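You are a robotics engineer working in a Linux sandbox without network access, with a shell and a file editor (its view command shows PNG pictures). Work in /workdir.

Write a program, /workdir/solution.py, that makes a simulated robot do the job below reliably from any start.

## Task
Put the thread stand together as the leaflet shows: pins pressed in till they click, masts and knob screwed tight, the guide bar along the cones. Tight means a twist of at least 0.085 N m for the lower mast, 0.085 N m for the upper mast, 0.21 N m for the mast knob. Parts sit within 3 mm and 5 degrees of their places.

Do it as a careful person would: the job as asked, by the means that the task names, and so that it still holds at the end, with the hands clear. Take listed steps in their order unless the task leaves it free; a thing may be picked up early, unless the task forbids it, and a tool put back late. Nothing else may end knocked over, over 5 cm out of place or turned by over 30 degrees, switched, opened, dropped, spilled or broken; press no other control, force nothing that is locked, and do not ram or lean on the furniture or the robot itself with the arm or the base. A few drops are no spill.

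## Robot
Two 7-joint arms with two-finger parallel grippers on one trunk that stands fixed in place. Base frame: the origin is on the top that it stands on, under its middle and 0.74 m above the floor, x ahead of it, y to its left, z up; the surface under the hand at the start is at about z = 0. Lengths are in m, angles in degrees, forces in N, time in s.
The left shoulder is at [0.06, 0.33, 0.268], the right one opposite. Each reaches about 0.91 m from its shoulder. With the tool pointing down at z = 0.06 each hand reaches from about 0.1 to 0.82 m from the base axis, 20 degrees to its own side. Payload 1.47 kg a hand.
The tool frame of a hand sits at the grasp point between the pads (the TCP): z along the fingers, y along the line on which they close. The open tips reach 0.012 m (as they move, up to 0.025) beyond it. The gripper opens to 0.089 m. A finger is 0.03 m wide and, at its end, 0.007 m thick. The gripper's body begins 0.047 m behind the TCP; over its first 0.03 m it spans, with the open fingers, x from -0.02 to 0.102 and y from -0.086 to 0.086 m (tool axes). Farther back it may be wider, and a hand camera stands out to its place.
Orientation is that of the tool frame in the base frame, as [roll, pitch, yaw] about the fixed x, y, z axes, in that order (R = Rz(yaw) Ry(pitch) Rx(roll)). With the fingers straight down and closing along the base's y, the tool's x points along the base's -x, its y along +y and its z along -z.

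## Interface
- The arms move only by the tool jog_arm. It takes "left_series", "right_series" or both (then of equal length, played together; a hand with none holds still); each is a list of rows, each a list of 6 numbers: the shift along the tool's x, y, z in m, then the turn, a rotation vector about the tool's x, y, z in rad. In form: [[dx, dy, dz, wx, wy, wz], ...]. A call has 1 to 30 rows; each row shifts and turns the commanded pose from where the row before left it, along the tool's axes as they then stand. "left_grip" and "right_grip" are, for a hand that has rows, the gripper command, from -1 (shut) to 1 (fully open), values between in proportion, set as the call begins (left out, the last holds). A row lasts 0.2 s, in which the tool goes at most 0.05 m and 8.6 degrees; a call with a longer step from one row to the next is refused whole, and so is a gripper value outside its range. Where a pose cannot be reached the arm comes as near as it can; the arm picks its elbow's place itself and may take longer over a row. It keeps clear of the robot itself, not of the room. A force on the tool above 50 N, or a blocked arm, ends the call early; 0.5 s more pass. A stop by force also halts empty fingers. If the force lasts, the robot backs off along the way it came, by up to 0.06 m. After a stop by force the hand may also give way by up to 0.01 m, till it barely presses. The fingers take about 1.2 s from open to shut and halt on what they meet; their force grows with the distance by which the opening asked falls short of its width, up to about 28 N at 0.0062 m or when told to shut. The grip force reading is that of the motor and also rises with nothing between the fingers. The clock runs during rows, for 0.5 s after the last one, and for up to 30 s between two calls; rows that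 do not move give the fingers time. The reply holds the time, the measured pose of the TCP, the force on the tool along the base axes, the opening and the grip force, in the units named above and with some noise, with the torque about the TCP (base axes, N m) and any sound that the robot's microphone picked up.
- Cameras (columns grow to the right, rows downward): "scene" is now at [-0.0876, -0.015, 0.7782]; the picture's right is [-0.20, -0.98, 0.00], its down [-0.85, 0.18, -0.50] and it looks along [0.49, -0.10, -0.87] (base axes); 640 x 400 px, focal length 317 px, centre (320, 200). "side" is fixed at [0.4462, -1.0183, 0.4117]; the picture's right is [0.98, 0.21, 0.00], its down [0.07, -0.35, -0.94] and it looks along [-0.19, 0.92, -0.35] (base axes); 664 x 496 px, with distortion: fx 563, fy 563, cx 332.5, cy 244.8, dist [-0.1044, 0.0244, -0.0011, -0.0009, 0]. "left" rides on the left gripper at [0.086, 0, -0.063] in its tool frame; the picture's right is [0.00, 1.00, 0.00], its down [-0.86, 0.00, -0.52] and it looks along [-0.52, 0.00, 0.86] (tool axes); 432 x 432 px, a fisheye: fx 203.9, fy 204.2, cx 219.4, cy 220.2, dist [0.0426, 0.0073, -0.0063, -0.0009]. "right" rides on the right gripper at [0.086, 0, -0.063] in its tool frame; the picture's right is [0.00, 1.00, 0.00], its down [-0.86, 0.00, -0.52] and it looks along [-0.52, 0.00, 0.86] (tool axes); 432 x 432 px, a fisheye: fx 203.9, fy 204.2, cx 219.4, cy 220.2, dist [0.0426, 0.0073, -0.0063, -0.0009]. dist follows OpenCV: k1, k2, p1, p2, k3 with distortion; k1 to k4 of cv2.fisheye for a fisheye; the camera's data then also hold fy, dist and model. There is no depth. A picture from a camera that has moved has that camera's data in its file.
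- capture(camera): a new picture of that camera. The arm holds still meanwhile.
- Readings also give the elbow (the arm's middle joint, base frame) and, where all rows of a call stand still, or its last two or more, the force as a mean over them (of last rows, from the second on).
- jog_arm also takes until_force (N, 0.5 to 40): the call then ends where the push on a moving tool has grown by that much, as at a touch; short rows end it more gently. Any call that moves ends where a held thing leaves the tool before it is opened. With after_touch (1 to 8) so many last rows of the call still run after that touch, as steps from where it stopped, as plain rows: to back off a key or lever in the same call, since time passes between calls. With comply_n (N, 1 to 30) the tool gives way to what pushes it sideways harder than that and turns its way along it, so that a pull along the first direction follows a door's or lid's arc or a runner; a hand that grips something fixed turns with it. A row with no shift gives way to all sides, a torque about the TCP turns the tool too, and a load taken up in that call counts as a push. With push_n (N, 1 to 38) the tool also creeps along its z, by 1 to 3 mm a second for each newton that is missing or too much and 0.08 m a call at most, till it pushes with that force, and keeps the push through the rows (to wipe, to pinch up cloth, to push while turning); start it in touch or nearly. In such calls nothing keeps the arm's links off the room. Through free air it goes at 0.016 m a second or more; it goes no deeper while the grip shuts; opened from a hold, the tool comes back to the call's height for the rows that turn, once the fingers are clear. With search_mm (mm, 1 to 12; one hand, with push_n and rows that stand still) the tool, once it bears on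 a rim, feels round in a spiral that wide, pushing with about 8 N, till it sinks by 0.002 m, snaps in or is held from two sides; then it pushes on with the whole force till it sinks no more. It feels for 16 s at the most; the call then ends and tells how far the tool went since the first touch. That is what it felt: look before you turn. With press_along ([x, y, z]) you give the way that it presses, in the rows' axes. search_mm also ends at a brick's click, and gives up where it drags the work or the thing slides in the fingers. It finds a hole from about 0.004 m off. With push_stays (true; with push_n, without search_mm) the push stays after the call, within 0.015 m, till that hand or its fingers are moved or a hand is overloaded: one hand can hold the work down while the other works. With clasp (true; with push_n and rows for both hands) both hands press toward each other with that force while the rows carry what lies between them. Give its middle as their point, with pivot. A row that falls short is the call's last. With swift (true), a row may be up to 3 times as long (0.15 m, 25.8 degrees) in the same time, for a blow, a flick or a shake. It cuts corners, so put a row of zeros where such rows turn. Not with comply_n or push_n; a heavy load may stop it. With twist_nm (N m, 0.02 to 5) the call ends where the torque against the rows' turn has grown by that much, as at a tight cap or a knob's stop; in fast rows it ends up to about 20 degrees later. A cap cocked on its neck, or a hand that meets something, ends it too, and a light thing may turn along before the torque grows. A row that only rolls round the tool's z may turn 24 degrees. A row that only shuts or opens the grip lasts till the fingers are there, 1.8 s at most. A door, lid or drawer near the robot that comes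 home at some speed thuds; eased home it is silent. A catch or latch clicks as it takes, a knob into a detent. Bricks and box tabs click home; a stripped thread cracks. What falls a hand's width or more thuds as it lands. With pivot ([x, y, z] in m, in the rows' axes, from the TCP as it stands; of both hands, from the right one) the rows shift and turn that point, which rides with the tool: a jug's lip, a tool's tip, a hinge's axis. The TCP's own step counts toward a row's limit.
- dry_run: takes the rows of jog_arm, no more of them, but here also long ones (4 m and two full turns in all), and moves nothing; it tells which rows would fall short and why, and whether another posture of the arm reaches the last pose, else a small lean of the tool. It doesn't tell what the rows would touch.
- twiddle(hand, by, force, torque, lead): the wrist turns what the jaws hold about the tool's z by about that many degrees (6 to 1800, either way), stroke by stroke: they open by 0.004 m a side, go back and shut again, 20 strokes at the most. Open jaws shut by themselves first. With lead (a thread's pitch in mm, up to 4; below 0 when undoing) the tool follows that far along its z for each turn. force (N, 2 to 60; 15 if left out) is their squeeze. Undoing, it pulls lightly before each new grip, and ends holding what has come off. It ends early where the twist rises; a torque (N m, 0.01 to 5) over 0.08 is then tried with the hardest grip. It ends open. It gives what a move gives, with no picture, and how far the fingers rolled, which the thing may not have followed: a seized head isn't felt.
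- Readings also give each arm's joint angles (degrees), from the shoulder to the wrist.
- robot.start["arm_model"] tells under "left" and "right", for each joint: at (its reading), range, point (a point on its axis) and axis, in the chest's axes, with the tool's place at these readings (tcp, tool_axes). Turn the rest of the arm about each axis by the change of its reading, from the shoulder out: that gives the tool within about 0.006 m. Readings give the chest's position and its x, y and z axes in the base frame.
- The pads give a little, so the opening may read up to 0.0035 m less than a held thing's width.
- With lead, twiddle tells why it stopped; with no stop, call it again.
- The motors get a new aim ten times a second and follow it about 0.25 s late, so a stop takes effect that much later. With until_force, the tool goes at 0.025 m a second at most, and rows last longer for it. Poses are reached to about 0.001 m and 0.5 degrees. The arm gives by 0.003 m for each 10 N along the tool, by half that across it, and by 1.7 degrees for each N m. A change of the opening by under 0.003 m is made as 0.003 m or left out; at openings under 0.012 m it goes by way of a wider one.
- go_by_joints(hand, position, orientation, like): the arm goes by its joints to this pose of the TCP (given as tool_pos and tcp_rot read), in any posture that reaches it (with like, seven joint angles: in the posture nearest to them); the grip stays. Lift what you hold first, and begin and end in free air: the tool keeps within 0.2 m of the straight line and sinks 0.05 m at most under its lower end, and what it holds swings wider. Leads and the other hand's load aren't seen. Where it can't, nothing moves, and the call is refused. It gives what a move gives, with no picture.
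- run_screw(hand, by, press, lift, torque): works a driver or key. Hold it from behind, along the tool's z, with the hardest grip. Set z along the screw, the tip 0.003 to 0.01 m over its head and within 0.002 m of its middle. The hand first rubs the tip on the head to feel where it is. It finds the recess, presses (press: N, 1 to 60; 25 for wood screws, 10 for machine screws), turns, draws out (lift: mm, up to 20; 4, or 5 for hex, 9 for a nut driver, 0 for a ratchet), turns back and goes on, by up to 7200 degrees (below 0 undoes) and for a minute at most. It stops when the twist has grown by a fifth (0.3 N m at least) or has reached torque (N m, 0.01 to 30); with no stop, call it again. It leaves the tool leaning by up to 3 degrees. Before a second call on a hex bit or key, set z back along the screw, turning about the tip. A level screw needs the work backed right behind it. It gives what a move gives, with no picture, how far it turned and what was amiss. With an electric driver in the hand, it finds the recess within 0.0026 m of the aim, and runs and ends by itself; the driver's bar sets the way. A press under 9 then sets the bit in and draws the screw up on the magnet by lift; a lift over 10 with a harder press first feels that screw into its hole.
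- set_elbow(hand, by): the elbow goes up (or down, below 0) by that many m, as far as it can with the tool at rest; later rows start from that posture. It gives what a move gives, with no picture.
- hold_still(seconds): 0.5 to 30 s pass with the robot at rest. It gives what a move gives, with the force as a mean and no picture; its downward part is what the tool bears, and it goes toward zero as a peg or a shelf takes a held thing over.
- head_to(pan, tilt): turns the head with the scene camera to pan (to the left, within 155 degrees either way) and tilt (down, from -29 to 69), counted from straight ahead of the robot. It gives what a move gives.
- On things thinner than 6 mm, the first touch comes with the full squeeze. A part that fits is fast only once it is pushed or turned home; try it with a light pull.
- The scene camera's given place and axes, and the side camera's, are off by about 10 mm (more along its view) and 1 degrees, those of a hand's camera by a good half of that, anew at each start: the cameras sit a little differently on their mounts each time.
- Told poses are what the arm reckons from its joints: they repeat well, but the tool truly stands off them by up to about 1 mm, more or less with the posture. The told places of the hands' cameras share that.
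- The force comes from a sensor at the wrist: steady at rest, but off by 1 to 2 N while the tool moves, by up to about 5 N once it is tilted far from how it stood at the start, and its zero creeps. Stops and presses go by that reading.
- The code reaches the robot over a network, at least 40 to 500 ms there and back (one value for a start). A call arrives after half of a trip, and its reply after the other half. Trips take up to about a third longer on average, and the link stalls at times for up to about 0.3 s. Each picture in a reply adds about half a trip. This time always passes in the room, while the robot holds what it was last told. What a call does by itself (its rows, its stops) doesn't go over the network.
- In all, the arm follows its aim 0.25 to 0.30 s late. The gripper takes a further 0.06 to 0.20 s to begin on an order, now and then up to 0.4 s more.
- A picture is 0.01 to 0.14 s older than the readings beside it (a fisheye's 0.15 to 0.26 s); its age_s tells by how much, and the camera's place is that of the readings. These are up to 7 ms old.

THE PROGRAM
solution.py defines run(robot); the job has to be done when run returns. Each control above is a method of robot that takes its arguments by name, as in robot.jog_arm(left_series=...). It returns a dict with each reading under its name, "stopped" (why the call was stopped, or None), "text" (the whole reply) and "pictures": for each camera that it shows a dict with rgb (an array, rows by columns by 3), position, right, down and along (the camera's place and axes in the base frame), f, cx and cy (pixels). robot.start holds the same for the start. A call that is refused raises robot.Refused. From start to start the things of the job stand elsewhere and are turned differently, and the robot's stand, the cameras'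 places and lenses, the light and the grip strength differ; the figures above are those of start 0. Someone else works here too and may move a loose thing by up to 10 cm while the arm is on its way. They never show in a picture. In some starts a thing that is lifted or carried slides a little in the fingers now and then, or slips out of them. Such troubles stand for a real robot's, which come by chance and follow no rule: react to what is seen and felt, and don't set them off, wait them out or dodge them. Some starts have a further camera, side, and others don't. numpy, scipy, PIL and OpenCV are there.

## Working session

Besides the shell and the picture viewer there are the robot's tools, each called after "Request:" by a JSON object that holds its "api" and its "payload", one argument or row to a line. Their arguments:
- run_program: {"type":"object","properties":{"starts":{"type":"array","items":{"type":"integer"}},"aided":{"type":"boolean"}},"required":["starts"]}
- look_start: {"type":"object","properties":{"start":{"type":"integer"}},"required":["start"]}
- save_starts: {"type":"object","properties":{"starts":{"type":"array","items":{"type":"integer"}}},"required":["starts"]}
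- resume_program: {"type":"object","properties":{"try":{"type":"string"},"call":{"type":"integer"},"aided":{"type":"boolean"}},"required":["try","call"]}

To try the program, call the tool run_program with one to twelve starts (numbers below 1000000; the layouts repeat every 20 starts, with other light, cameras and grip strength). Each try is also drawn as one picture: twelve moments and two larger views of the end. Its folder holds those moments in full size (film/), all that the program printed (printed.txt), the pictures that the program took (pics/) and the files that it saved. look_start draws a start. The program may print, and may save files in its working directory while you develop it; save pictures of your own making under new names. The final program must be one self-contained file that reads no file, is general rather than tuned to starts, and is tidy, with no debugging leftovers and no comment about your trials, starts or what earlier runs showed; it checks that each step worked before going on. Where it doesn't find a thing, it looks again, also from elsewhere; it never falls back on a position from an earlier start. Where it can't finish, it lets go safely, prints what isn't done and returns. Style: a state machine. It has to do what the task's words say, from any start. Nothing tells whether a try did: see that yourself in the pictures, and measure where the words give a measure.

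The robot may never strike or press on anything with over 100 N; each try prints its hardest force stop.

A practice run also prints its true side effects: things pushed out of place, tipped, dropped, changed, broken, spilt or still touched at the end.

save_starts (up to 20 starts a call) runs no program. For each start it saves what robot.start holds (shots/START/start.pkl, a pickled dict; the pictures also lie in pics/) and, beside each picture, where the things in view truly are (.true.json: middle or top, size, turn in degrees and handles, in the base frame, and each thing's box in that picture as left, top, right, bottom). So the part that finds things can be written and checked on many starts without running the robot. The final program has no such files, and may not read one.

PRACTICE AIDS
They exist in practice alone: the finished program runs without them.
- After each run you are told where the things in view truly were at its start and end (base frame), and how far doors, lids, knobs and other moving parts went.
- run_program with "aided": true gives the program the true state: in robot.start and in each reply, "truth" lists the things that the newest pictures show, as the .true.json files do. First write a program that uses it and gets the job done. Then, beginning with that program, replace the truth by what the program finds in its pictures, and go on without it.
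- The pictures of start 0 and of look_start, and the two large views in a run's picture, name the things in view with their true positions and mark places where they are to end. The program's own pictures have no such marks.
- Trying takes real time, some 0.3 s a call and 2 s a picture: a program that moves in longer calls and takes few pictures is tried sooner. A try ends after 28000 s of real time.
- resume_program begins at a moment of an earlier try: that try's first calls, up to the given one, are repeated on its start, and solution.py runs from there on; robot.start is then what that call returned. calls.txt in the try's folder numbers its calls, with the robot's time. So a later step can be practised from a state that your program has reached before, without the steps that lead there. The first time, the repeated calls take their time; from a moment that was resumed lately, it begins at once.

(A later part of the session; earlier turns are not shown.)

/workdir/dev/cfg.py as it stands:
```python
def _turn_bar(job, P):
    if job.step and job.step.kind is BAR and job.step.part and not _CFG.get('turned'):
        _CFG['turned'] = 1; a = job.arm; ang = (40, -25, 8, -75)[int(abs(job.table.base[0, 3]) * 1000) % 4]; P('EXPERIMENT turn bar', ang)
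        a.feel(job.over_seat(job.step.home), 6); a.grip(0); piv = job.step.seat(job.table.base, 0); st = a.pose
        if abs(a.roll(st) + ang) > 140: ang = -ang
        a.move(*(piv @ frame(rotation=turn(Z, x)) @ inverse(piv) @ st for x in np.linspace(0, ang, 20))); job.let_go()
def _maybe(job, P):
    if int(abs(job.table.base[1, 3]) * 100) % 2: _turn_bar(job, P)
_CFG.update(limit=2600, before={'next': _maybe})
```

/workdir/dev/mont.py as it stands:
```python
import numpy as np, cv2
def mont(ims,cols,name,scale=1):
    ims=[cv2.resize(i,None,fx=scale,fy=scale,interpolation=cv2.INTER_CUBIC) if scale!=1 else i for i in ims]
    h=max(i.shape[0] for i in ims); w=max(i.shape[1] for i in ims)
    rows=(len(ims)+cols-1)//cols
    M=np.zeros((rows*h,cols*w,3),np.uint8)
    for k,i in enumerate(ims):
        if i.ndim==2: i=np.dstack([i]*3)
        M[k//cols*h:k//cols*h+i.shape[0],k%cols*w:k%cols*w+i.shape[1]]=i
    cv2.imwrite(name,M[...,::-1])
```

```bash
cd /workdir && cat src/50_cell.py src/00_head.py; cat dev/spy.py; cat dev/lg.sh
```

```text
# ---------------------------------------------------------------- the table and the moves over it

LIKELY, SURE = 0.33, 0.43  # strict scores at which a thing may be there, and at which the search for it ends
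THERE = 0.4  # the plain score that bears out a thing where it is expected
CLOSE, HIGH = 0.165, 0.26  # heights of the tool for a look


class Table:
    """What is known to stand on the table, and the moves and looks that keep clear of it."""

    def __init__(self, robot):
        self.robot = robot
        readings = dict(robot.start)
        self.arms = [Arm(robot, name, readings) for name in ("right", "left")]
        self.out = list(self.arms)  # the arms that are not parked
        self.robot_parts = [Thing(COLUMN, frame(arm.foot)) for arm in self.arms] + [Thing(POST, np.eye(4))]
        self.base = np.eye(4)
        self.leaflet = Thing(UNSEEN, np.eye(4))
        self.boards, self.racks, self.loose, self.fitted = [], [], [], []
        self.missed = []  # sightings at which the fingers found nothing
        self.suspected = []  # parts that may or may not be on their seats
        self.first_views = []  # from before anything was moved

    @property
    def supports(self):
        return [Thing(SLAB, self.base)] + self.boards

    def obstacles(self, but=None):
        things = ([self.leaflet, Thing(STAND, self.base)] + self.robot_parts + self.racks + self.loose + self.fitted
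                  + self.suspected)
        return [thing for thing in things if thing is not but]

    def suspect(self, step):
        self.suspected.append(Thing(step.kind if step.kind.round else SWEEP, step.seat(self.base, step.meets)))

    def lay_bys(self, part):
        """(cost, point) for some level spots between the robot and the leaflet with room for a part."""
        obstacles, patch = self.obstacles(but=part), np.vstack([Drum.RING * (part.kind.size + 0.008), 0 * Z])
        spots = []
        for x, y in itertools.product(np.arange(-0.38, 0.39, 0.02), np.arange(-0.12, 0.21, 0.02)):
            spot = apply(self.base, (x, y, 0.0))
            levels = ground(spot + patch, self.supports)
            if spot[0] > 0.12 and np.ptp(levels) == 0 and levels[0] < BASE_TOP:
                spot[2] = levels[0]
                room = clearance(spot[None] + 0.01 * Z, obstacles, 0.2) - part.kind.size
                ease = min(abs(gap(spot, arm.foot) - 0.34) for arm in self.arms)
                if room > 0.015:
                    spots.append((2 - 20 * min(room, 0.1) + 6 * ease + gap(spot, part.centre), spot))
        kept = []
        for cost, spot in sorted(spots, key=lambda entry: entry[0]):
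            if all(gap(spot, other) > 0.08 for _, other in kept):
                kept.append((cost, spot))
        return kept[:4]

    # -- moving

    def in_the_way(self, but):
        """The obstacles that the robot does not avoid by itself."""
        return [thing for thing in self.obstacles(but) if thing not in self.robot_parts]

    def allows(self, arm, goals, but=None):
        """Whether an arm can go through these goals with its forearm clear of everything."""
        forearm = arm.forearm(goals)
        room = min(clearance(forearm, self.in_the_way(but), FOREARM), forearm[:, 2].min() - BASE_TOP)
        return room >= FOREARM and arm.reaches(goals)

    def way(self, arm, start, goal, points, but=None):
        """Waypoints for the tool, with these points riding on it, that pass over everything between."""
        near = step_between(start, goal)
        if np.linalg.norm(near[:3]) < 0.02 and np.linalg.norm(near[3:]) < 0.2:
            return [goal]
        obstacles, room = self.in_the_way(but), SWING if but and but.kind is BAR else 0.0
        for floor in (CRUISE, 0.16, 0.2, 0.25, 0.3):
            up, down = (arm.way_up(pose, points, floor, room) for pose in (start, goal))
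            across = up + arm.way_out(up[-1], goal) + (down + arm.way_out(down[-1], start))[::-1]
            swept = np.vstack([apply(pose, points) for pose in arm.route(across[1:], 0.02, 12, across[0])])
            if clearance(swept, obstacles, 0.015) >= 0.015 and swept[:, 2].min() > CRUISE - 0.02:
                break
        return across + [goal]

    def free_way(self, arm, goal):
        return self.way(arm, arm.pose, goal, arm.bulk)

    def park(self, arm):
        spots = [arm.facing(arm.foot + 0.3 * heading(angle * arm.side) + 0.33 * Z, 0) for angle in (55, 35, 75)]
        straight_up = [shifted(arm.pose, max(0.0, 0.38 - arm.pose[2, 3]) * Z)]
        arm.move(*next(filter(arm.reaches, (self.free_way(arm, spot) for spot in spots)), straight_up), exact=False)
        if (arm.askew or not any(alike(arm.pose, spot) for spot in spots)) and arm.pose[2, 3] > 0.25:
            arm.straighten(spots[0])
        self.out.remove(arm)

    def make_room(self, arm):
        """Parks the other arm."""
        for other in [other for other in self.out if other is not arm]:
            self.park(other)

    def go(self, arm, way, **options):
        self.make_room(arm)
        self.out = [arm]
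        arm.move(*way, rest=2, **options)

    # -- looking

    def look_at(self, arm, point, roll):
        """A view from about this point, or None if the arm cannot get there."""
        self.make_room(arm)
        outward, near = flat(point - arm.foot), gap(point, arm.foot)
        for push, lift in itertools.product((0.0, 0.06, -0.1), (0.0, 0.05, 0.12)):
            pose = arm.facing(point + unit(outward) * max(0.2 - near + max(push, 0), push) + lift * Z, roll)
            points = apply(pose, arm.bulk)
            if clearance(points, self.obstacles()) > 0.02 and points[:, 2].min() > CRUISE:
                way = self.free_way(arm, pose)
                if self.allows(arm, way):
                    self.go(arm, way, opening=None if arm.laden else OPEN, exact=False)
                    view = arm.look()
                    if arm.laden:
                        view.blank(apply(arm.pose, arm.cargo))
                    return view
        return None

    def look_round(self, arm, shots):
        """Views for (point, roll) pairs, taken in the order that is nearest for the wrist."""
        if abs(shots[-1][1] - arm.roll(arm.pose)) < abs(shots[0][1] - arm.roll(arm.pose)):
            shots = shots[::-1]
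        return [view for view in (self.look_at(arm, *shot) for shot in shots) if view]

    def views_of(self, point, height, arm=None):
        """Views of a spot from three sides, by the arm that is best placed."""
        arms = sorted(self.arms, key=lambda arm: abs(gap(point, arm.foot) - 0.33) - 0.08 * (arm in self.out))
        views = []
        for arm in [arm] if arm else arms:
            if len(views) < 2:
                views += self.look_round(arm, [(flat(point) + Z * height, roll) for roll in (-100, 0, 100)])
        return views

    def overview(self):
        """Finds the base and the leaflet, roughly, with the head camera."""
        for head in (None, (0, 62), (-25, 55), (25, 55), (0, 45)):
            if head:
                self.robot.head_to(pan=head[0], tilt=head[1])
            view = View(self.robot.capture(camera="scene")["pictures"]["scene"])
            base = spot_base(view)
            if base is not None:
                view.correct(np.eye(4), colour_cast([view], base))
                sheet = spot_flat(LEAFLET, [view], apply(base, -0.28 * Y), 0.3, turns(base, 30, 30))
                if sheet:
                    self.base, self.leaflet = base, Thing(EASEL, sheet.pose)
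                    return
        raise Setback("the base and the leaflet are not in sight")

    def calibrate(self, arm):
        """Calibrates an arm's camera on the base; returns the base's pose and the views."""
        centre, views = flat(self.base[:3, 3]), []
        for rolls in ((-105, -35, 35, 105), (70, 0, -70)):
            views += self.look_round(arm, [(centre - 0.03 * heading(bearing(centre - arm.foot) + roll) + Z * z, roll)
                                           for roll, z in zip(rolls, itertools.cycle((0.22, 0.165)))])
            if len(views) > 2:
                base, mount, share = calibrate(views, self.base)
                if share > 0.65:
                    arm.mount, arm.tint = mount, colour_cast(views, base)
                    for view in views:
                        view.correct(arm.mount, arm.tint)
                    return base, views
        raise Setback(f"the {arm.name} camera does not make out the base")

    def place_leaflet(self, views):
        sheet = refine(Thing(LEAFLET, self.leaflet.pose), views, [0.02, 0.02, 0, 0, 0, 3], reaches=(16, 12, 8, 5, 2, 2))
        if sheet.score > 0.4:
            self.leaflet = Thing(EASEL, sheet.pose)

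    def base_stands(self, views):
        """Whether the views show the base where it is thought to be, or too little of it to tell."""
        slab, views = Thing(SLAB, self.base), [view.without(self.fitted) for view in views]
        if sum(agreement(slab, view)[1] for view in views) < 0.25:
            return True
        return verdict(slab, views) > max(0.6, refine(slab, views, [0.003, 0.003, 0, 0, 0, 1]).score - 0.1)

    def move_base(self, pose):
        for thing in self.fitted:
            thing.pose = pose @ inverse(self.base) @ thing.pose
        self.base = pose

    def find_base(self, arm):
        """Finds the base anew, with what is on it, if it has moved."""
        views = self.views_of(self.base[:3, 3], 0.24, arm)
        if self.base_stands(views):
            return
        slab = spot_flat(SLAB, views, self.base[:3, 3], 0.3, turns(self.base, 45))
        if slab is None:
            raise Setback("the base is not in sight")
        self.move_base(slab.pose)
        views = [view.without(self.fitted) for view in views]
        self.move_base(refine(slab, views, [0.002, 0.002, 0, 0, 0, 1], reaches=(3, 2, 2)).pose)

    def could_be(self, thing):
        """Whether there is room for a thing where it seems to be."""
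        sideways, ahead, _ = apply(inverse(self.leaflet.pose), flat(thing.centre))
        if abs(sideways) < 0.21 and -0.14 < ahead < 0:
            return False
        if sum(other.kind is thing.kind and gap(other.centre, thing.centre) < 0.015 for other in self.missed) > 1:
            return False
        core = thing.centre + (apply(thing.pose, thing.kind.corners[::5]) - thing.centre) * 0.4
        others = self.robot_parts + self.fitted + self.loose
        return all(np.mean(other.distance(core) < 0.002) < 0.3 for other in others
                   if gap(other.centre, thing.centre) < other.kind.size + thing.kind.size)

    def spot(self, kind, views, centre, reach, tilts):
        """Likely things of a kind round a spot that are not known yet, the best first."""
        rough = [thing for tilt in tilts for thing in search(
            kind, views, centre, reach, kind.perch if kind.perch and not tilt else 0.004, [tilt], self.could_be)]
        if reach < 0.3:
            rough += search(kind, views, centre, reach, 0.004 if kind is BAR else BASE_TOP, tilts, self.could_be)
        found = [settle(thing, views, self.supports, (4, 2, 2) if kind.thin else (8, 4, 2, 2)) for thing in rough]
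        found += [settle(lengthwise(thing, views), views, self.supports)
                  for thing in distinct(found, 0.01)[:5] if kind is BAR or kind.thin and thing.lying]
        found = list(filter(self.could_be, found))
        for thing in found:
            if kind.thin and thing.lying:  # edges and shadows can look like a fallen rod, but were there before
                before = sorted(self.first_views, key=lambda view: gap(view.eye, thing.centre))[:4]
                thing.score -= max(0.0, verdict(thing, before, strict=True) - 0.25)
        return [thing for thing in distinct(found, 0.025) if thing.score > LIKELY]

    def survey(self):
        """Calibrates both cameras and notes what lies on either side of the base."""
        for arm in self.arms[::-1]:
            self.park(arm)
        self.overview()
        views, bases = [], []
        for arm, spots in zip(self.arms, (((-0.24, -0.03), (-0.38, -0.1)), ((0.24, -0.05), (0.34, 0.05)))):
            base, more = self.calibrate(arm)
            if not bases:
                self.leaflet.pose = shifted(self.leaflet.pose, base[:3, 3] - self.base[:3, 3])
            self.base, bases, views = base, bases + [base], views + more
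            self.place_leaflet(views)
            near, far = (apply(self.base, (*spot, 0.2)) for spot in spots)
            views += self.look_round(arm, [(near, roll) for roll in (-100, 0, 100)])
            views += self.look_round(arm, [(far + 0.04 * Z, roll) for roll in (-60, 60)])
        self.base, self.first_views = bases[0] @ twisted(step_between(*bases) / 2), views
        self.place_leaflet(views)
        for side, board, kinds in ((1, PIN_BOARD, (HOLDER, CUSHION, PIN)),
                                   (-1, CONE_BOARD, (*CONES, BAR, UPPER_MAST, KNOB, LOWER_MAST))):
            centre = apply(self.base, (0.3 * side, -0.03, 0))
            nearest = sorted(views, key=lambda view: gap(view.eye, centre))[:7]
            self.boards += filter(None, [spot_flat(board, nearest, centre, 0.25, turns(self.base, 10))])
            for kind in kinds:
                found = self.spot(kind, nearest, centre, 0.3, kind.tilts[:1 if kind.thin else None])
                self.loose += found[:3 if kind in (PIN, HOLDER) else 1]
                for view in nearest:
                    view.maps.clear()
        self.racks = ([Thing(RACK, frame(pin.pose[:3, 3], self.base[:3, :3])) for pin in self.loose if pin.kind is PIN]
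                      + [Thing(RESTS, bar.pose) for bar in self.loose if bar.kind is BAR])

    def on_seat(self, step, views):
        """The step's part as the views show it on its seat."""
        guesses = [Thing(step.kind, step.seat(self.base, height) @ frame(rotation=turn(Z, yaw)))
                   for height in {step.home, step.rests} for yaw in ([0] if step.kind.round else range(0, 180, 3))]
        best = max(guesses, key=lambda thing: verdict(thing, views))
        return refine(best, views, [0.001, 0.001, 0.0025, 1, 1, 3 * (not step.kind.round)], reaches=(4, 2, 2))

    def study(self, step, point, height, earlier=()):
        """Looks at a spot from three sides; returns the likely new parts for the step there, the best first."""
        views = self.views_of(point, height)
        views += earlier * (len(views) < 2)
        found = self.spot(step.kind, views, point, height * 0.95, step.kind.tilts) if views else []
        if views and gap(point, apply(self.base, step.place)) < 0.6 * height:
            seated = self.on_seat(step, views)
            seated.score = verdict(seated, views, strict=True)
            if seated.score > max([SURE - 0.05] + [thing.score - 0.1 for thing in found]):
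                return [seated]
        return found

    def hunt(self, step, point, height):
        """Looks for a step's part round a point first, then all over the table; returns it, or None."""
        spots = [apply(self.base, (x, y, 0)) for x in (-0.5, -0.25, 0.0, 0.25, 0.5) for y in (-0.15, 0.1)]
        tried, best = [], None
        for spot, height in [(point, height)] + [(spot, HIGH) for spot in sorted(spots, key=lambda p: gap(p, point))]:
            for thing in self.study(step, spot, height)[:2]:
                if any(gap(thing.centre, centre) < 0.03 for centre in tried):
                    continue
                tried.append(thing.centre)
                settled = step.holds(thing, self.base) or height == CLOSE and gap(thing.centre, spot) < 0.08
                found = [thing] if settled else self.study(step, thing.centre, CLOSE, thing.views)[:1]
                best = max(filter(None, [best, *found]), key=lambda thing: thing.score, default=None)
                if best and best.score > SURE:
                    return best
        return best
"""Puts the thread stand together in the order of its leaflet.

The hand cameras are first calibrated on the stand's base.  A state machine
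then takes each part through FIND, PICK, (RIGHT,) FIT and CHECK.  Parts are
located by fitting their outlines to the pictures; every move is checked
against what is known to stand on the table.  Lengths are in metres and
angles in degrees; a pose is a 4 x 4 matrix in the robot's base frame.
"""
import heapq
import itertools
from contextlib import suppress
from copy import copy
from dataclasses import dataclass, replace
from enum import Enum, auto
from functools import cache, cached_property

import cv2
import numpy as np
from scipy.ndimage import distance_transform_edt
from scipy.optimize import least_squares
from scipy.spatial.transform import Rotation
import pickle as _pk, time as _tm, traceback as _tb
_run = run
_CFG = dict(stop_after=None, survey_only=False)
try: exec(open('/workdir/dev/cfg.py').read())
except FileNotFoundError: pass
def run(robot):
    log = open('log.txt', 'w'); rec = dict(pics=[], states=[]); t0 = _tm.time(); S = dict(clock=0., truth=robot.start.get('truth'), state='')
    def P(*a): print('%6.1f' % S['clock'], *a, file=log, flush=True)
    mm = lambda v: np.round(np.asarray(v, float) * 1000, 1).tolist()
    names = {'pin': 'cone pin', 'holder': 'cone holder', 'pincushion': 'stand pincushion', 'knob': 'mast knob'}
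    def versus(th):
        nm = names.get(th.kind.name, 'quilting thread cone' if 'cone' in th.kind.name else th.kind.name)
        c = [t for t in (S['truth'] or []) if t['name'] == nm]
        s = '%s %.2f at %s tilt %.0f' % (th.kind.name, th.score, mm(th.centre), th.tilt)
        if c:
            t = min(c, key=lambda t: np.linalg.norm(th.centre - t['centre'])); s += ' ERR %s truetilt %s' % (mm(th.centre - t['centre']), t['tilt'])
        return s
    if 'arm_model' not in robot.start: robot.start['arm_model'] = _pk.load(open('/workdir/shots/0/start.pkl', 'rb'))['arm_model']
    rec['ck'] = {}; rec['start'] = {k: v for k, v in robot.start.items() if k not in ('pictures', 'truth')}; rec['joints'] = []
    _CFG.update(S=S, rec=rec)
    class Proxy:
        start = robot.start; Refused = robot.Refused
        def __getattr__(s, name):
            def call(**k):
                try: r = getattr(robot, name)(**k)
                except robot.Refused as e: P('   REFUSED', name, str(e)[:200]); S['n'] = S.get('n', 0) + 1; raise
                S['clock'] = r.get('clock') or S['clock']; S['n'] = S.get('n', 0) + 1
                if name == 'jog_arm': rec['joints'].append((S['clock'], r['left_joint angles'], r['right_joint angles']))
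                if name == 'capture':
                    S['truth'] = r.get('truth') or S['truth']; p = dict(r['pictures'][k['camera']]); arm = [a for a in job.table.arms if a.name == k['camera']]
                    p.update(cam=k['camera'], truth=r.get('truth'), state=S['state'], step=job.step and job.step.name, clock=S['clock'])
                    if arm: p.update(tool=arm[0].pose, opening=arm[0].opening, hold=job.grasp and job.grasp.hold.copy(), part=job.part and job.part.pose.copy(), base=job.table.base, loose=[(t.kind.name, t.pose) for t in job.table.loose], fitted=[(t.kind.name, t.pose) for t in job.table.fitted])
                    rec['pics'].append(p); P('   pic', len(rec['pics']) - 1, k['camera'], 'call', S['n'])
                elif name == 'dry_run':
                    if 'fall short' in r['text']: P('   dry:', r['text'][:150].replace('hand would fall short', '').replace('\n', ' '))
                else:
                    h = k.get('hand') or ('left' if 'left_series' in k else 'right'); o = {a: (b if not isinstance(b, list) else len(b)) for a, b in k.items() if a != 'hand'}
                    if name == 'go_by_joints': P('   GBJ', rec['joints'][-1][1 if h == 'left' else 2], '->', r[h + '_joint angles'])
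                    x = {a[:12]: str(b).replace('stopped in ','').replace(' hand)',')').replace('the force on the tool changed by as much as was asked','touch').split('; the comm')[0][:90] for a, b in r.items() if not (a.startswith(('left', 'right', 'chest', 'head', 'stopped in', 'stops so')) or a in ('text', 'clock', 'truth', 'pictures')) and b is not None}
                    if name != 'head_to' and (x or len(o) > 1 or S['state'] == 'fasten') and (x or S['state'] not in ('survey', 'find')): P('   ', name[:3], h[0], ' '.join('%s=%s' % (a.split('_')[-1], round(b, 2)) for a, b in o.items()), '->', mm(r[h + '_tool_pos']), 'F', r[h + '_force'], 'w', r[h + '_grip_width'], 'q7', r[h + '_joint angles'][6], x or '', ('foot %.1f' % (1000 * (frame(r[h + '_tool_pos'], Rotation.from_euler('xyz', r[h + '_tcp_rot'], True).as_matrix()) @ job.grasp.hold)[2, 3])) if job.holding else '')
                return r
            return call
    job = Job(Proxy())
    def hook(name):
        f = getattr(job, name)
        def g():
            S['state'] = name; t = _tm.process_time()
            if S['clock'] > _CFG.get('limit', 1e9): return State.STOP
            if name in ('next', 'find'):
                T = job.table; pl = lambda L: [(x.kind.name, x.pose, x.score) for x in L]
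                rec['ck'][S.get('n', 0)] = dict(state=name, base=T.base, leaflet=T.leaflet.pose, boards=pl(T.boards), racks=pl(T.racks), loose=pl([x for x in T.loose if name == 'next' or x is not job.part]), done=[bool(x.part) for x in job.steps], rolled=[x.rolled for x in job.steps], cal=[(a.mount, a.tint) for a in T.arms], out=[a.name for a in T.out], last=job.last_seen, readings={k: v for k, v in T.arms[0].readings.items() if k not in ('pictures', 'truth')})
            if name in _CFG.get('before', {}): _CFG['before'][name](job, P)
            P(name.upper(), job.step.name if job.step else '', 'call', S.get('n', 0))
            try: r = f()
            except Setback as e: P('  SETBACK', e); S.setdefault('sb', []).append('%s/%s: %s' % (job.step and job.step.name, name, 'DROP' if 'left the tool' in str(e) else str(e)[-24:])); raise
            if name == 'survey':
                P('  base', mm(job.table.base[:2, 3]), round(bearing(job.table.base[:3, 0]), 2), 'boards', [(round(b.score, 2), mm(apply(inverse(job.table.base), b.centre)[:2])) for b in job.table.boards]); rec['base'] = job.table.base; rec['boards'] = [b.pose for b in job.table.boards]
                S['truth'] = list({(t['name'], tuple(t['centre'])): t for p in rec['pics'] for t in p['truth'] or []}.values())
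                for th in job.table.loose: P('  ', versus(th))
                if _CFG['survey_only']: return State.STOP
            if name == 'locate': P('  base', mm(job.table.base[:2, 3]), round(bearing(job.table.base[:3, 0]), 2))
            if name == 'find' and r is not State.STOP: P('  found', versus(job.part))
            if name in ('plan', 'replan'): P('  ' + ('ASIDE ' if not job.to_seat else '') + 'plan %s lean %.0f slant %.0f roll %.0f->%.0f w %.1f cost %.2f cpu %.1f' % (job.arm.name, job.grasp.lean, between(job.grasp.pose[:3, 2], -Z), job.arm.roll(job.grasp.pose), job.arm.roll(job.place), job.grasp.width * 1000, job.grasp.cost, _tm.process_time() - t))
            if name == 'next' and job.step and job.step.name == _CFG['stop_after']: return State.STOP
            return r
        setattr(job, name, g)
    for st in State:
        if st is not State.STOP: hook(st.name.lower())
    _refine = globals()['refine']
    def spy_refine(th, views, *a, **k):
        r = _refine(th, views, *a, **k)
        import sys
        if sys._getframe(1).f_code.co_name in ('bring', 'check', 'review', 'sight', 'on_seat'): P('   fit:', versus(r), 'moved', mm(r.centre - th.centre), 'skew %.1f' % skew(r, job.table.base) if r.kind is BAR else '')
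        return r
    globals()['refine'] = spy_refine
    try:
        if 'resume' in _CFG:
            R = _pk.load(open('/workdir/runs/%s/rec.pkl' % _CFG['resume'][0], 'rb')); c = R['ck'][_CFG['resume'][1]]; S['n'] = _CFG['resume'][1]
            robot.start['arm_model'] = R['start']['arm_model']; T = job.table = Table(job.robot); T.arms[0].readings.update(c['readings'])
            K = {k.name: k for k in (PIN, HOLDER, CUSHION, LOWER_MAST, UPPER_MAST, *CONES, BAR, KNOB, RACK, RESTS)}
            T.base = rec['base'] = c['base']; T.leaflet = Thing(EASEL, c['leaflet']); T.boards = [Thing(k, b[1]) for k, b in zip((PIN_BOARD, CONE_BOARD), c['boards'])]; rec['boards'] = [b.pose for b in T.boards]
            T.racks, T.loose = ([Thing(K[n], p, sc) for n, p, sc in c[key]] for key in ('racks', 'loose')); T.out = [a for a in T.arms if a.name in c['out']]
            for a, (m, t) in zip(T.arms, c['cal']): a.mount, a.tint = m, t
            for st, d, ro in zip(job.steps, c['done'], c['rolled']):
                st.rolled = ro
                if d: st.part = Thing(st.kind, st.seat(T.base, st.home)); T.fitted.append(st.part)
            def first():
                if c['state'] == 'next': return State.NEXT
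                job.next(); job.part = None; job.last_seen = c['last']; return State.FIND
            job.survey = first
        if 'script' in _CFG: _CFG['script'](job, P)
        else: job.run()
    except Exception: P(_tb.format_exc()); print(_tb.format_exc()[-400:])
    finally:
        rec['cal'] = {a.name: (rec.get('base'), a.mount, a.tint) for a in job.table.arms}; rec['leaflet'] = job.table.leaflet.pose
        rgb = [p.pop('rgb', None) for p in rec['pics']]
        for i in range(0, len(rgb), 40): _pk.dump(rgb[i:i + 40], open('rgb%02d.pkl' % (i // 40), 'wb'))
        _pk.dump(rec, open('rec.pkl', 'wb')); print('sim %.0f real %.0f cpu %.0f rss %.0f' % (S['clock'], _tm.time() - t0, _tm.process_time(), __import__('resource').getrusage(0).ru_maxrss / 1e3), '; '.join(S.get('sb', [])[:8]))
#!/bin/bash
# lg.sh RUN FROM_PATTERN N : compact log
sed -n "/$2/,\$p" /workdir/runs/$1/log.txt | grep -v "pic \|dry:\|grip=1.0" | sed "s/, 'stops so far': '[^']*'//; s/{'stops so far': '[^']*'}//; s/series=/r/; s/ q7 [-0-9.]*//; s/  */ /g; s/'//g; s/, /,/g; s/it sank and bears again,or is held from two sides/sank/" | cut -c1-${4:-170} | head -${3:-60}
```

```bash
cd /workdir && cp -r src bak/src_ctx8a && echo '_CFG.update(limit=2600)' > dev/cfg_plain.py && cp dev/cfg.py dev/cfg_bar2.py && cp dev/cfg_plain.py dev/cfg.py; awk '$1>325 && $1<420' runs/027_start6/log.txt | grep -v "dry:\|grip=1.0" | sed "s/series=/r/; s/ q7 [-0-9.]*//; s/  */ /g; s/'//g; s/, /,/g" | cut -c1-190 | head -70
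```

```text
 326.2 pic 29 right call 157
 326.2 fit: holder 0.75 at [224.5,-153.3,150.4] tilt 0 ERR [0.5,-0.3,0.4] truetilt 0 moved [-0.4,0.2,0.0] 
 326.2 FIT middle holder call 157
 330.0 jog r force=3.0 r14 -> [225.1,-152.4,124.1] F [-0.9,0.4,0.6] w 0.0364 foot 84.7
 334.3 jog r force=6.0 r17 -> [225.5,-152.5,62.3] F [-0.7,0.3,0.6] w 0.0364 {stopped: row 17 (right): touch} foot 22.9
 334.3 CHECK middle holder call 159
 335.6 jog r r1 grip=0.27 -> [225.5,-152.5,62.2] F [-0.4,0.4,0.2] w 0.056 foot 22.8
 337.1 pic 30 right call 162
 337.1 fit: holder 0.93 at [225.3,-152.1,39.9] tilt 1 ERR [-0.7,-0.1,-1.1] truetilt 1 moved [0.1,0.6,-0.9] 
 337.1 NEXT middle holder call 162
 337.1 PLAN right holder call 162
 342.1 plan left lean 20 slant 20 roll 25->102 w 38.4 cost 0.82 cpu 1.2
 342.1 PICK right holder call 165
 348.5 jog l r22 grip=0.27 -> [123.2,182.6,88.9] F [-0.1,-0.2,0.1] w 0.0567 
 348.5 pic 31 left call 167
 348.5 fit: holder 0.88 at [107.8,196.7,17.8] tilt 0 ERR [-1.2,1.7,-0.2] truetilt 0 moved [-0.8,-0.1,0.0] 
 348.5 fit: holder 0.88 at [107.9,196.6,17.8] tilt 0 ERR [-1.1,1.6,-0.2] truetilt 0 moved [-0.3,-0.0,0.0] 
 352.6 jog l force=6.0 r10 -> [110.1,194.4,38.7] F [0.1,-0.1,0.2] w 0.0567 
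 354.6 jog l r1 grip=-1.0 -> [110.1,194.4,38.8] F [0.0,-0.1,0.2] w 0.0371 
 356.8 jog l force=10.0 r7 -> [109.4,195.1,53.3] F [0.1,0.1,-0.1] w 0.0371 foot 14.6
 356.8 CARRY right holder call 171
 361.3 pic 32 left call 173
 361.3 fit: holder 0.63 at [218.4,-240.3,139.4] tilt 1 ERR [-5.6,-2.3,-11.6] truetilt 1 moved [0.1,-0.1,-0.6] 
 361.3 FIT right holder call 173
 364.6 jog l force=3.0 r11 -> [228.7,-234.5,136.1] F [0.0,0.1,0.2] w 0.0371 foot 85.5
 365.9 jog l force=6.0 r17 -> [228.8,-234.5,131.7] F [0.0,0.1,0.6] w 0.0371 {stopped: row 3 (left): touch} foot 81.1
 365.9 SETBACK the part does not go on
 365.9 RECOVER right holder call 175
 368.0 jog l force=10.0 r7 -> [228.3,-234.2,146.6] F [0.1,0.0,-0.2] w 0.0371 foot 96.0
 368.0 LOCATE right holder call 176
 370.4 pic 33 left call 179
 375.1 pic 34 left call 182
 380.0 pic 35 left call 185
 380.0 base [260.2,-153.8] 88.2
 380.0 CARRY right holder call 185
 388.0 pic 36 left call 188
 388.0 fit: holder 0.63 at [222.8,-237.7,150.8] tilt 0 ERR [-5.2,-1.7,-12.2] truetilt 1 moved [0.2,-0.0,-0.2] 
 388.0 FIT right holder call 188
 391.9 jog l force=3.0 r14 -> [228.4,-233.9,135.3] F [0.0,0.0,0.0] w 0.0371 foot 84.5
 393.2 jog l force=6.0 r17 -> [228.3,-234.2,131.5] F [0.0,-0.1,0.6] w 0.0371 {stopped: row 3 (left): touch} foot 80.7
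 393.2 SETBACK the part does not go on
 393.2 RECOVER right holder call 190
 395.3 jog l force=10.0 r7 -> [228.7,-234.1,147.0] F [0.0,0.2,-0.1] w 0.0371 foot 96.2
 395.3 SET_DOWN right holder call 191
 399.8 pic 37 left call 193
 399.8 fit: holder 0.34 at [104.9,201.1,52.6] tilt 0 ERR [-4.1,4.1,-4.4] truetilt 3 moved [-0.3,0.3,3.5] 
 403.5 jog l force=3.0 r12 -> [109.6,194.7,38.9] F [0.0,0.2,0.7] w 0.0367 {stopped: row 12 (left): touch} foot -11.8
 404.8 jog l r1 grip=0.27 -> [109.6,194.7,38.9] F [0.0,0.0,0.2] w 0.056 foot -11.8
 406.3 FIND right holder call 196
 410.4 pic 38 left call 199
 415.1 pic 39 left call 202
 419.8 pic 40 left call 205
 419.8 found holder 0.97 at [108.7,196.9,17.8] tilt 0 ERR [-0.3,0.9,-0.2] truetilt 0
 419.8 PLAN right holder call 205
 419.8 plan left lean 20 slant 20 roll 24->102 w 38.4 cost 0.82 cpu 1.1
 419.8 PICK right holder call 206
```

```bash
cd /workdir && for s in 12 6; do echo == $s; dev/lg.sh 027_start$s "FASTEN knob" 40 200 | grep -v "jog"; done
```

```text
== 12
1644.1 FASTEN knob call 694
1699.2 twi r by=750 force=25 torque=0.27 lead=1.0 -> [330.4,-162.4,247.7] F [0.5,-0.1,-0.7] w 0.0449 {fingers roll: 750.0,strokes: 6} 
1700.7 fit: guide bar 0.82 at [331.4,-161.3,210.1] tilt 0 ERR [0.4,-0.3,1.1] truetilt 0 moved [1.6,0.3,1.1] skew -39.7
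1700.7 NEXT knob call 697
1700.7 REVIEW guide bar call 697
1713.3 fit: pincushion 0.64 at [320.4,-242.8,38.4] tilt 0 ERR [-0.6,-0.8,-0.6] truetilt 0 moved [-0.0,0.4,-0.6] 
1713.3 fit: red cone 0.76 at [256.3,-72.3,75.9] tilt 0 ERR [1.3,-0.3,-0.1] truetilt 0 moved [1.8,0.1,0.4] 
1713.3 fit: yellow cone 0.68 at [251.0,-156.4,76.0] tilt 0 ERR [0.0,-0.4,-0.0] truetilt 0 moved [1.1,0.8,0.5] 
1713.3 fit: blue cone 0.89 at [245.6,-241.1,75.8] tilt 0 ERR [-1.4,-0.1,-0.2] truetilt 0 moved [0.3,1.0,0.3] 
1713.3 NEXT guide bar call 706
1713.3 FIND guide bar call 706
1725.2 fit: guide bar 0.81 at [330.9,-161.7,210.0] tilt 1 ERR [-0.1,-0.7,1.0] truetilt 0 moved [1.1,-0.1,1.0] skew -39.8
1725.2 found guide bar 0.74 at [330.9,-161.7,210.0] tilt 1 ERR [-0.1,-0.7,1.0] truetilt 0
1725.2 PLAN guide bar call 715
1725.2 plan right lean 0 slant 1 roll -79->-119 w 20.0 cost 1.52 cpu 0.1
1725.2 PICK guide bar call 716
1742.5 FASTEN guide bar call 720
1747.2 CHECK guide bar call 721
1750.0 fit: guide bar 0.76 at [331.5,-161.4,208.9] tilt 0 ERR [0.5,-0.4,-0.1] truetilt 0 moved [1.7,0.2,-0.1] skew -0.6
1750.0 NEXT guide bar call 724
1750.0 FIND knob call 724
1763.3 fit: knob 0.65 at [329.7,-161.2,228.6] tilt 0 ERR [-0.3,-0.2,0.6] truetilt 0 moved [-0.1,0.4,-0.9] 
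1763.3 found knob 0.46 at [329.7,-161.2,228.6] tilt 0 ERR [-0.3,-0.2,0.6] truetilt 0
1763.3 PLAN knob call 733
1763.3 plan right lean 0 slant 0 roll 40->40 w 29.9 cost 0.17 cpu 0.1
1763.3 PICK knob call 734
1778.1 FASTEN knob call 738
1821.7 twi r by=750 force=25 torque=0.27 lead=1.0 -> [329.2,-161.7,246.9] F [0.4,-0.4,-0.6] w 0.0445 {fingers roll: 750.0,strokes: 5} 
1823.2 fit: guide bar 0.75 at [330.9,-162.0,210.7] tilt 0 ERR [-0.1,-0.0,1.7] truetilt 0 moved [1.1,-0.4,1.7] skew -0.5
== 6
1112.7 FASTEN knob call 423
1156.0 twi r by=750 force=25 torque=0.27 lead=1.0 -> [305.1,-155.5,247.3] F [-1.2,1.2,1.2] w 0.0444 {fingers roll: 750.0,strokes: 5} 
1157.5 fit: guide bar 0.72 at [305.6,-155.3,210.3] tilt 0 ERR [-0.4,-0.3,1.3] truetilt 0 moved [0.4,-0.0,1.3] skew -40.1
1157.5 NEXT knob call 426
1157.5 REVIEW guide bar call 426
1171.6 fit: pincushion 0.63 at [298.8,-238.2,39.9] tilt 0 ERR [0.8,-0.2,0.9] truetilt 0 moved [1.2,-1.1,0.9] 
1171.6 fit: red cone 0.88 at [231.0,-69.4,75.2] tilt 0 ERR [1.0,-0.4,-0.8] truetilt 0 moved [3.1,-1.6,-0.3] 
1171.6 fit: yellow cone 0.68 at [227.4,-153.1,76.1] tilt 0 ERR [1.4,-1.1,0.1] truetilt 0 moved [2.2,-0.4,0.6] 
1171.6 fit: blue cone 0.90 at [224.5,-239.1,76.1] tilt 0 ERR [0.5,-0.1,0.1] truetilt 0 moved [2.0,-1.4,0.6] 
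1171.6 NEXT guide bar call 435
1171.6 FIND guide bar call 435
1183.6 fit: guide bar 0.84 at [306.2,-155.1,209.4] tilt 0 ERR [0.2,-0.1,0.4] truetilt 0 moved [1.1,0.2,0.4] skew -40.3
1183.6 found guide bar 0.75 at [306.2,-155.1,209.4] tilt 0 ERR [0.2,-0.1,0.4] truetilt 0
1183.6 PLAN guide bar call 444
1183.6 plan right lean 0 slant 0 roll -80->-121 w 20.0 cost 1.52 cpu 0.1
1183.6 PICK guide bar call 445
1199.3 FASTEN guide bar call 449
1204.0 CHECK guide bar call 450
1206.9 fit: guide bar 0.74 at [305.5,-155.1,209.3] tilt 0 ERR [0.5,-0.1,0.3] truetilt 0 moved [0.4,0.2,0.3] skew -0.5
1206.9 NEXT guide bar call 453
1206.9 FIND knob call 453
1220.2 fit: knob 0.71 at [305.5,-155.4,228.2] tilt 0 ERR [0.5,-0.4,0.2] truetilt 0 moved [0.3,-0.2,-1.3] 
1220.2 found knob 0.59 at [305.5,-155.4,228.2] tilt 0 ERR [0.5,-0.4,0.2] truetilt 0
1220.2 PLAN knob call 462
1220.2 plan right lean 0 slant 0 roll 53->53 w 30.0 cost 0.17 cpu 0.1
1220.2 PICK knob call 463
1234.2 FASTEN knob call 467
1277.5 twi r by=750 force=25 torque=0.27 lead=1.0 -> [305.0,-155.6,246.2] F [-1.3,0.8,0.9] w 0.0441 {fingers roll: 750.0,strokes: 5} 
1279.0 fit: guide bar 0.77 at [305.5,-155.6,209.8] tilt 0 ERR [0.5,-0.6,0.8] truetilt 0 moved [0.3,-0.3,0.8] skew -0.4
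```

```bash
cd /workdir && cat dev/load.py; cat src/30_parts.py | sed -n 60,177p; ls runs | tail -50 | tr '\n' ' '
```

```text
import glob,pickle,sys,json,time
sys.path.insert(0,'/workdir/dev')
from mont import mont
for _f in sorted(glob.glob('/workdir/src/*.py')): exec(compile(open(_f).read(),_f,'exec'))
np.set_printoptions(precision=2,suppress=True,linewidth=200)
def truths(n):
    T={}
    for f in glob.glob(f'/workdir/shots/{n%20}/pics/*.true.json'):
        d=json.load(open(f)); d=d if isinstance(d,list) else d.get('things',d.get('truth',[]))
        for t in d: T[(t['name'],tuple(t['centre']))]=t
    return list(T.values())
def dots(im,px,col,scale):
    for q in px:
        if np.all(np.abs(q)<5000): cv2.circle(im,tuple(((q+.5)*scale-.5).round().astype(int).tolist()),1,col,-1)
def big(v,scale): return cv2.resize(np.clip(v.raw,0,255).astype(np.uint8),None,fx=scale,fy=scale,interpolation=cv2.INTER_CUBIC)
def draw(im,v,th,scale,col=(255,0,0)):
    p,t,c=outline(th,v); dots(im,v.project(apply(th.pose,p)),col,scale)
    for h in facing_spots(th,v): dots(im,v.project(apply(th.pose,h[1])),(0,255,255),scale)
def crop(v,th,n=240,col=(255,0,0),grow=1.35):
    c=th.centre; look=unit(c-v.eye); side=unit(np.cross(look,Z)); up=np.cross(side,look); half=th.kind.size*grow
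    g=np.linspace(-half,half,n); G=c+g[None,:,None]*side-g[:,None,None]*up; px=v.project(G)
    im=np.clip(sample(v.raw,px)*(0.6+0.4*sample(v.clear,px))[...,None],0,255).astype(np.uint8)
    def put(P,col):
        d=apply(th.pose,P)-v.eye; d=d/(d@look)[:,None]*np.linalg.norm(c-v.eye)
        dots(im,np.c_[d@side+half,half-d@up]/(2*half)*(n-1),col,1)
    put(outline(th,v)[0],col)
    for h in facing_spots(th,v): put(h[1],(0,255,255))
    return im
NAMES={'cone pin':[PIN],'cone holder':[HOLDER],'stand pincushion':[CUSHION],'lower mast':[LOWER_MAST],'upper mast':[UPPER_MAST],'quilting thread cone':list(CONES),'guide bar':[BAR],'mast knob':[KNOB]}
def survey_views(st,C):
    P=pickle.load(open(f'/workdir/runs/012_start{st}/pics.pkl','rb')); V=[]
    for p in P[:16]:
        v=View(p,*C[st,p['cam']][1:]); v.clear[340:]=0; v.clear[250:,:150]=0; v.clear[250:,285:]=0; V.append(v)
    return V,P
_R={}
def rec(run):
    if run not in _R:
        _R.clear(); R=_R[run]=pickle.load(open(f'/workdir/runs/{run}/rec.pkl','rb'))
        for p,im in zip(R['pics'],[im for f in sorted(glob.glob(f'/workdir/runs/{run}/rgb*.pkl')) for im in pickle.load(open(f,'rb'))]): p['rgb']=im
    return _R[run]
def view(R,i):
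    p=R['pics'][i]; b,m,t=R['cal'][p['cam']]; v=View(p,m,t)
    for box in fingers(p['opening']) + [HOUSING[0], Box((-22, 22), (-70, 70), (-80, -50))]:
        v.blank(apply(p['tool'], box.skin(0.02)))
    return v
def true_thing(p,kind,near=None):
    nm=[k for k,v in NAMES.items() if kind in v][0]; c=[t for t in p['truth'] if t['name']==nm]
    if not c: return None
    t=min(c,key=lambda t:np.linalg.norm(np.array(t['centre'])-near)) if near is not None else c[0]
    return Thing(kind,frame(np.array(t['centre'])-kind.middle))
    return ramp(view.yellowness, -0.05, -0.3) * ramp(view.warmth, 0.05, -0.1)


def brass(view):
    return ramp(view.yellowness - view.warmth, 0.3, 0.52) * ramp(view.warmth, 0.15, 0.28)


@dataclass
class Spot:
    """A disc on a thing, in mm, within which a channel of the picture is lower than round it."""
    z: float
    width: float
    at: tuple = (0, 0)
    side: int = 1
    channel: str = "light"


@dataclass(eq=False)
class Kind:
    """A sort of thing.  Its frame has z along its axis and the origin under its foot."""
    name: str
    colour: callable
    body: tuple  # solids that have this colour
    trim: tuple = ()  # its other solids
    trim_colour: callable = None
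    spots: tuple = ()
    tilts: tuple = (0, 90)  # of its axis, in the ways it can rest
    perch: float = 0.0  # its height in its rack, if it has one
    round: bool = True

    def __post_init__(self):
        self.solids = self.body + self.trim
        self.corners = np.vstack([solid.corners for solid in self.solids])
        self.middle = (self.corners.min(axis=0) + self.corners.max(axis=0)) / 2
        self.lies_at = min(self.tilts, key=lambda tilt: abs(tilt - 90))
        self.thin = self.colour in (steel, brass)
        self.girth = float(np.ptp(self.body[0].corners[:, 1]))
        self.size = float(np.linalg.norm(self.corners - self.middle, axis=1).max())

    @cached_property
    def skin(self):
        return np.vstack([solid.skin(0.003) for solid in self.solids])


def cone_kind(colour):
    return Kind(f"{colour.__name__} cone", colour, (Drum((10, 51), (13, 55.5), (86, 40.5), (91, 27)),),
                (Drum((0, 47), (10, 45)), Drum((91, 27.5), (99, 26))),
                spots=(Spot(99, 19), Spot(0, 40, side=-1)), tilts=(0, 60, 95))


PIN_COLLAR = 0.015  # the height of finger tips that rest on it
PITCH = 0.001  # of the threads
PIN = Kind("pin", steel, (Drum((0, 8), (80, 8), (85, 3)), Drum((12, 16), (14, 16))),
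           spots=(Spot(14, 16, channel="yellowness"),), tilts=(0, 94), perch=0.010)
HOLDER = Kind("holder", white, (Drum((0, 49), (4, 49)), Drum((4, 41), (35.5, 34.5))),
              spots=(Spot(35.5, 9), Spot(0, 9, side=-1)), tilts=(0, 102, 180))
CUSHION = Kind("pincushion", crimson, (Drum((21, 37), (27, 38.5), (33, 32), (36.5, 20), (38, 6)),),
               (Drum((0, 32), (2, 35), (21, 35.5)),), brown, tilts=(0, 87, 180))
LOWER_MAST = Kind("lower mast", steel, (Drum((0, 16), (100, 16)), Drum((100, 6), (118, 6))),
                  spots=(Spot(100, 16, channel="yellowness"),))
UPPER_MAST = Kind("upper mast", brass, (Drum((0, 16), (85, 16)),), (Drum((85, 6), (103, 6)),))
CONES = tuple(map(cone_kind, (red, yellow, blue)))
BAR = Kind("guide bar", white, (Box((-105, 105), (-10, 10), (0, 8)),),
           spots=tuple(Spot(8, 6, (x, 0)) for x in (-90, -30, 0, 30, 90)), tilts=(0,), perch=0.018, round=False)
KNOB = Kind("knob", black, (Drum((0, 18), (6, 18)), Drum((6, 30), (18, 30), (20, 20), (21, 6))),
            spots=(Spot(0, 6, side=-1),), tilts=(0, 85, 180))
SLAB = Kind("base", green, (Box((-125, 125), (-75, 75), (19.8, 20)),),
            spots=tuple(Spot(20, 8.5, 1000 * hole) for hole in HOLES), round=False)
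PIN_BOARD, CONE_BOARD = (Kind("board", pale, (Box((-x, x), (-y, y), (0, 8)),), round=False)
                         for x, y in ((110, 110), (130, 120)))
LEAFLET = Kind("leaflet", white, (Box((-210, 210), (-0.5, 0.5), (0, 300)),), tilts=(30,), round=False)


@dataclass(eq=False)
class Thing:
    kind: Kind
    pose: np.ndarray
    score: float = 0.0
    views: tuple = ()  # those it was found in

    @property
    def centre(self):
        return apply(self.pose, self.kind.middle)

    @property
    def tilt(self):
        return between(self.pose[:3, 2], Z)

    @property
    def lying(self):
        return 30 < self.tilt < 150

    @property
    def colour(self):
        return grey if self.kind.colour is steel and self.lying else self.kind.colour

    @property
    def bottom(self):
        return float(apply(self.pose, self.kind.corners)[:, 2].min())

    def distance(self, points):
        local = apply(inverse(self.pose), points)
        return np.min([solid.distance(local) for solid in self.kind.solids], axis=0)


def ground(points, supports):
    """The height of the table, a board or the base under each point, or close beside it."""
    height = np.zeros(len(points))
    for support in supports:
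        corner = support.kind.corners.max(axis=0)
        over = np.all(np.abs(apply(inverse(support.pose), points)[:, :2]) < corner[:2] + 0.002, axis=1)
        height = np.maximum(height, over * corner[2])
    return height


def sunk(points, supports):
    """How far the deepest of the points lies under the table, a board or the base."""
    return float((ground(points, supports) - points[:, 2]).max())
018_start32 018_start34 018_start38 019_start22 019_start24 019_start27 019_start28 019_start29 019_start31 019_start34 019_start38 020_start27 021_start27 022_start27 023_start0 023_start1 023_start11 023_start15 023_start17 023_start19 023_start2 023_start3 023_start4 023_start5 023_start7 023_start8 024_start17 024_start3 024_start7 024_start8 025_start0 025_start1 025_start15 025_start19 025_start5 025_start8 026_start0 026_start12 026_start17 026_start6 026_start8 026_start9 027_start12 027_start13 027_start14 027_start18 027_start20 027_start29 027_start30 027_start6 
```

```bash
cd /workdir && sed -n 1,135p src/35_find.py
```

```text
# ---------------------------------------------------------------- finding things

def likeness(view, colour):
    if colour not in view.maps:
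        view.maps[colour] = colour(view).astype(np.float32)
    return view.maps[colour]


def patches(thing, view, coloured):
    """For each colour of a thing: where the view shows it, and which points of the outline bound it."""
    for colour, bounds in ((thing.colour, coloured), (thing.kind.trim_colour, ~coloured)):
        if colour and bounds.any():
            yield likeness(view, colour), bounds


def outline(thing, view):
    """The thing's visible edges in its own frame: points, tangents, and which bound its colour."""
    kind, eye = thing.kind, apply(inverse(thing.pose), view.eye)
    march = np.linspace(-0.06, 0.06, 81)
    edges = []
    for solid in kind.solids:
        points, tangents = rim(solid.corners, eye)
        rays = points[:, None] + march[:, None] * unit(eye - points)[:, None]
        free, coloured = np.ones(len(points), bool), np.full(len(points), solid in kind.body)
        for other in set(kind.solids) - {solid}:
            alike = solid in kind.body and other in kind.body
            free &= other.distance(rays[:, alike | (march >= 0)]).min(axis=1) > 2e-4
            if kind.trim_colour:  # the other colour may cover what lies just within the edge
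                within = 0.003 * unit(solid.corners.mean(axis=0) - points)
                coloured ^= other.distance(rays[:, march > 0.004] + within[:, None]).min(axis=1) < 0
        edges.append((points[free], tangents[free], coloured[free]))
    return tuple(map(np.concatenate, zip(*edges)))


def facing_spots(thing, view):
    """For each spot that faces the camera: the image in which it stands out, and its rim."""
    eye = apply(inverse(thing.pose), view.eye)
    for spot in thing.kind.spots:
        disc = Drum((spot.z, spot.width)).corners + flat(spot.at) / 1000
        if spot.side * unit(eye - disc[0])[2] > 0.4:
            yield -getattr(view, spot.channel), *rim(disc, eye)


def snugness(thing, view, points, tangents, strength):
    """How exactly the edges follow an outline once that is shifted and swollen a little."""
    edge = trace(view, view.colours, thing.pose, points, tangents, 3, 1e-6)
    offsets, moves, snug = edge.misfit(thing.pose), np.c_[edge.outward, np.ones(len(points))], 1.0
    for _ in range(2):
        pull = moves.T * strength * snug
        move = np.linalg.solve(pull @ moves + 0.075 * len(points) * np.eye(3), pull @ offsets)
        snug = np.exp(-((offsets - moves @ move) / 0.65) ** 2)
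    return snug


def agreement(thing, view, strict=False):
    """How well a view bears out a thing, from 0 to about 1, and the share of it that is in sight."""
    def across(image, points, tangents, reach):
        pixels, outward = normals(view, apply(thing.pose, points), tangents @ thing.pose[:3, :3].T)
        seen = sample(view.clear, pixels + 3 * outward) * sample(view.clear, pixels - 3 * outward) > 0.99
        sideways = outward[:, ::-1] * [1, -1]
        return [sample(image, pixels + step) for step in
                (-reach * outward, reach * outward, -reach * sideways, reach * sideways)] + [seen]

    kind = thing.kind
    points, tangents, coloured = outline(thing, view)
    inner, outer, before, behind, seen = across(view.colours, points, tangents, 1.5)
    if seen.mean() < (0.3 if strict else 0.08) or not (kind.trim_colour or (seen & coloured).any()):
        return 0.0, 0.0
    change = np.linalg.norm(inner - outer, axis=1) - np.linalg.norm(before - behind, axis=1)
    edges, weight = ramp(change / (inner[:, 2] + outer[:, 2] + 1.0), 0.0, 0.12) * seen, seen * 1.0
    if strict:
        edges *= snugness(thing, view, points, tangents, edges)
    if kind.thin:  # its ends tell a rod from any other straight edge
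        flank = (np.abs(tangents[:, 2]) > 0.9) & (np.abs(np.hypot(*points[:, :2].T) - kind.girth / 2) < 0.001)
        weight[flank] /= 4
    marks = [np.average(edges, weights=weight)]
    depth = max(2.2, 0.09 * view.focal[0] * min(kind.girth, 0.03) / np.linalg.norm(view.eye - thing.centre))
    for image, bounds in patches(thing, view, coloured):
        inner, outer = across(image, points, tangents, depth)[:2]
        if (seen & bounds).any():
            marks.append(0.02 + 0.98 * np.average(inner * (1.0 - 0.7 * outer), weights=weight * bounds))
    spots = [across(*spot, 1.5) for spot in facing_spots(thing, view)]
    spots = [ramp(inner - outer, 0.0, 0.1)[shown].mean() for inner, outer, _, _, shown in spots if shown.any()]
    factor = 0.6 + 0.52 * np.mean(spots) if spots else 1.0
    return float(factor * np.prod(marks) ** (1 / len(marks))), float(seen.mean())


def verdict(thing, views, strict=False):
    """The agreement of several views; near ones count more."""
    scores, shares = np.array([agreement(thing, view, strict) for view in views]).T
    nearness = np.array([1 / np.linalg.norm(view.eye - thing.centre) for view in views])
    return float(np.average(scores, weights=shares * nearness ** 2) if shares.any() else 0.0)


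def refine(thing, views, spread, axes=np.eye(3), reaches=(8, 4, 2, 2)):
    """Fits a thing's outline to the views; `spread` is its freedom along and about `axes`."""
    start, centre = thing.pose, thing.centre
    about = frame(centre, axes)
    spread = np.r_[spread[:3], np.radians(spread[3:]), 1.0] + 1e-6
    guess = np.zeros(7)
    thing = Thing(thing.kind, start, views=tuple(views))

    def posed(v):
        return about @ twisted(v[:6]) @ inverse(about) @ start

    for reach in reaches:
        traces = []
        for view in (view for view in views if view.shows(apply(thing.pose, thing.kind.corners)).any()):
            points, tangents, coloured = outline(thing, view)
            if reach > 4:
                traces += [trace(view, image, thing.pose, points[bounds], tangents[bounds], reach, 0.2)
                           for image, bounds in patches(thing, view, coloured)]
            else:
                traces.append(trace(view, view.colours, thing.pose, points, tangents, reach, 5.0))
                traces += [trace(view, image, thing.pose, *edge, reach, 0.05) for image, *edge in facing_spots(thing, view)]
        if not traces:
            break
        guess = solve(lambda v: np.concatenate([t.misfit(posed(v), swell=v[6]) for t in traces]) * min(1, 3 / reach),
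                      guess, spread)
        thing.pose = posed(guess)
    thing.score = verdict(thing, views)
    return thing


def hunches(kind, views, centre, reach, rotations, level, cell):
    """Rough poses round a spot of the table at which the views show a patch of the kind's colour."""
    grid = np.stack(np.meshgrid(*[np.arange(c - reach, c + reach, cell) for c in centre[:2]], [0.0]), -1)[:, :, 0]
    colours = list(filter(None, (Thing(kind, frame(rotation=rotations[0])).colour, kind.trim_colour)))
    images = [np.max([likeness(view, colour) for colour in colours], axis=0) for view in views]
    layers, found = {}, []

    def layer(offset):
        z = round(offset[2] / 0.01)
        if z not in layers:
            total, weight = 0.0, 1.0
```

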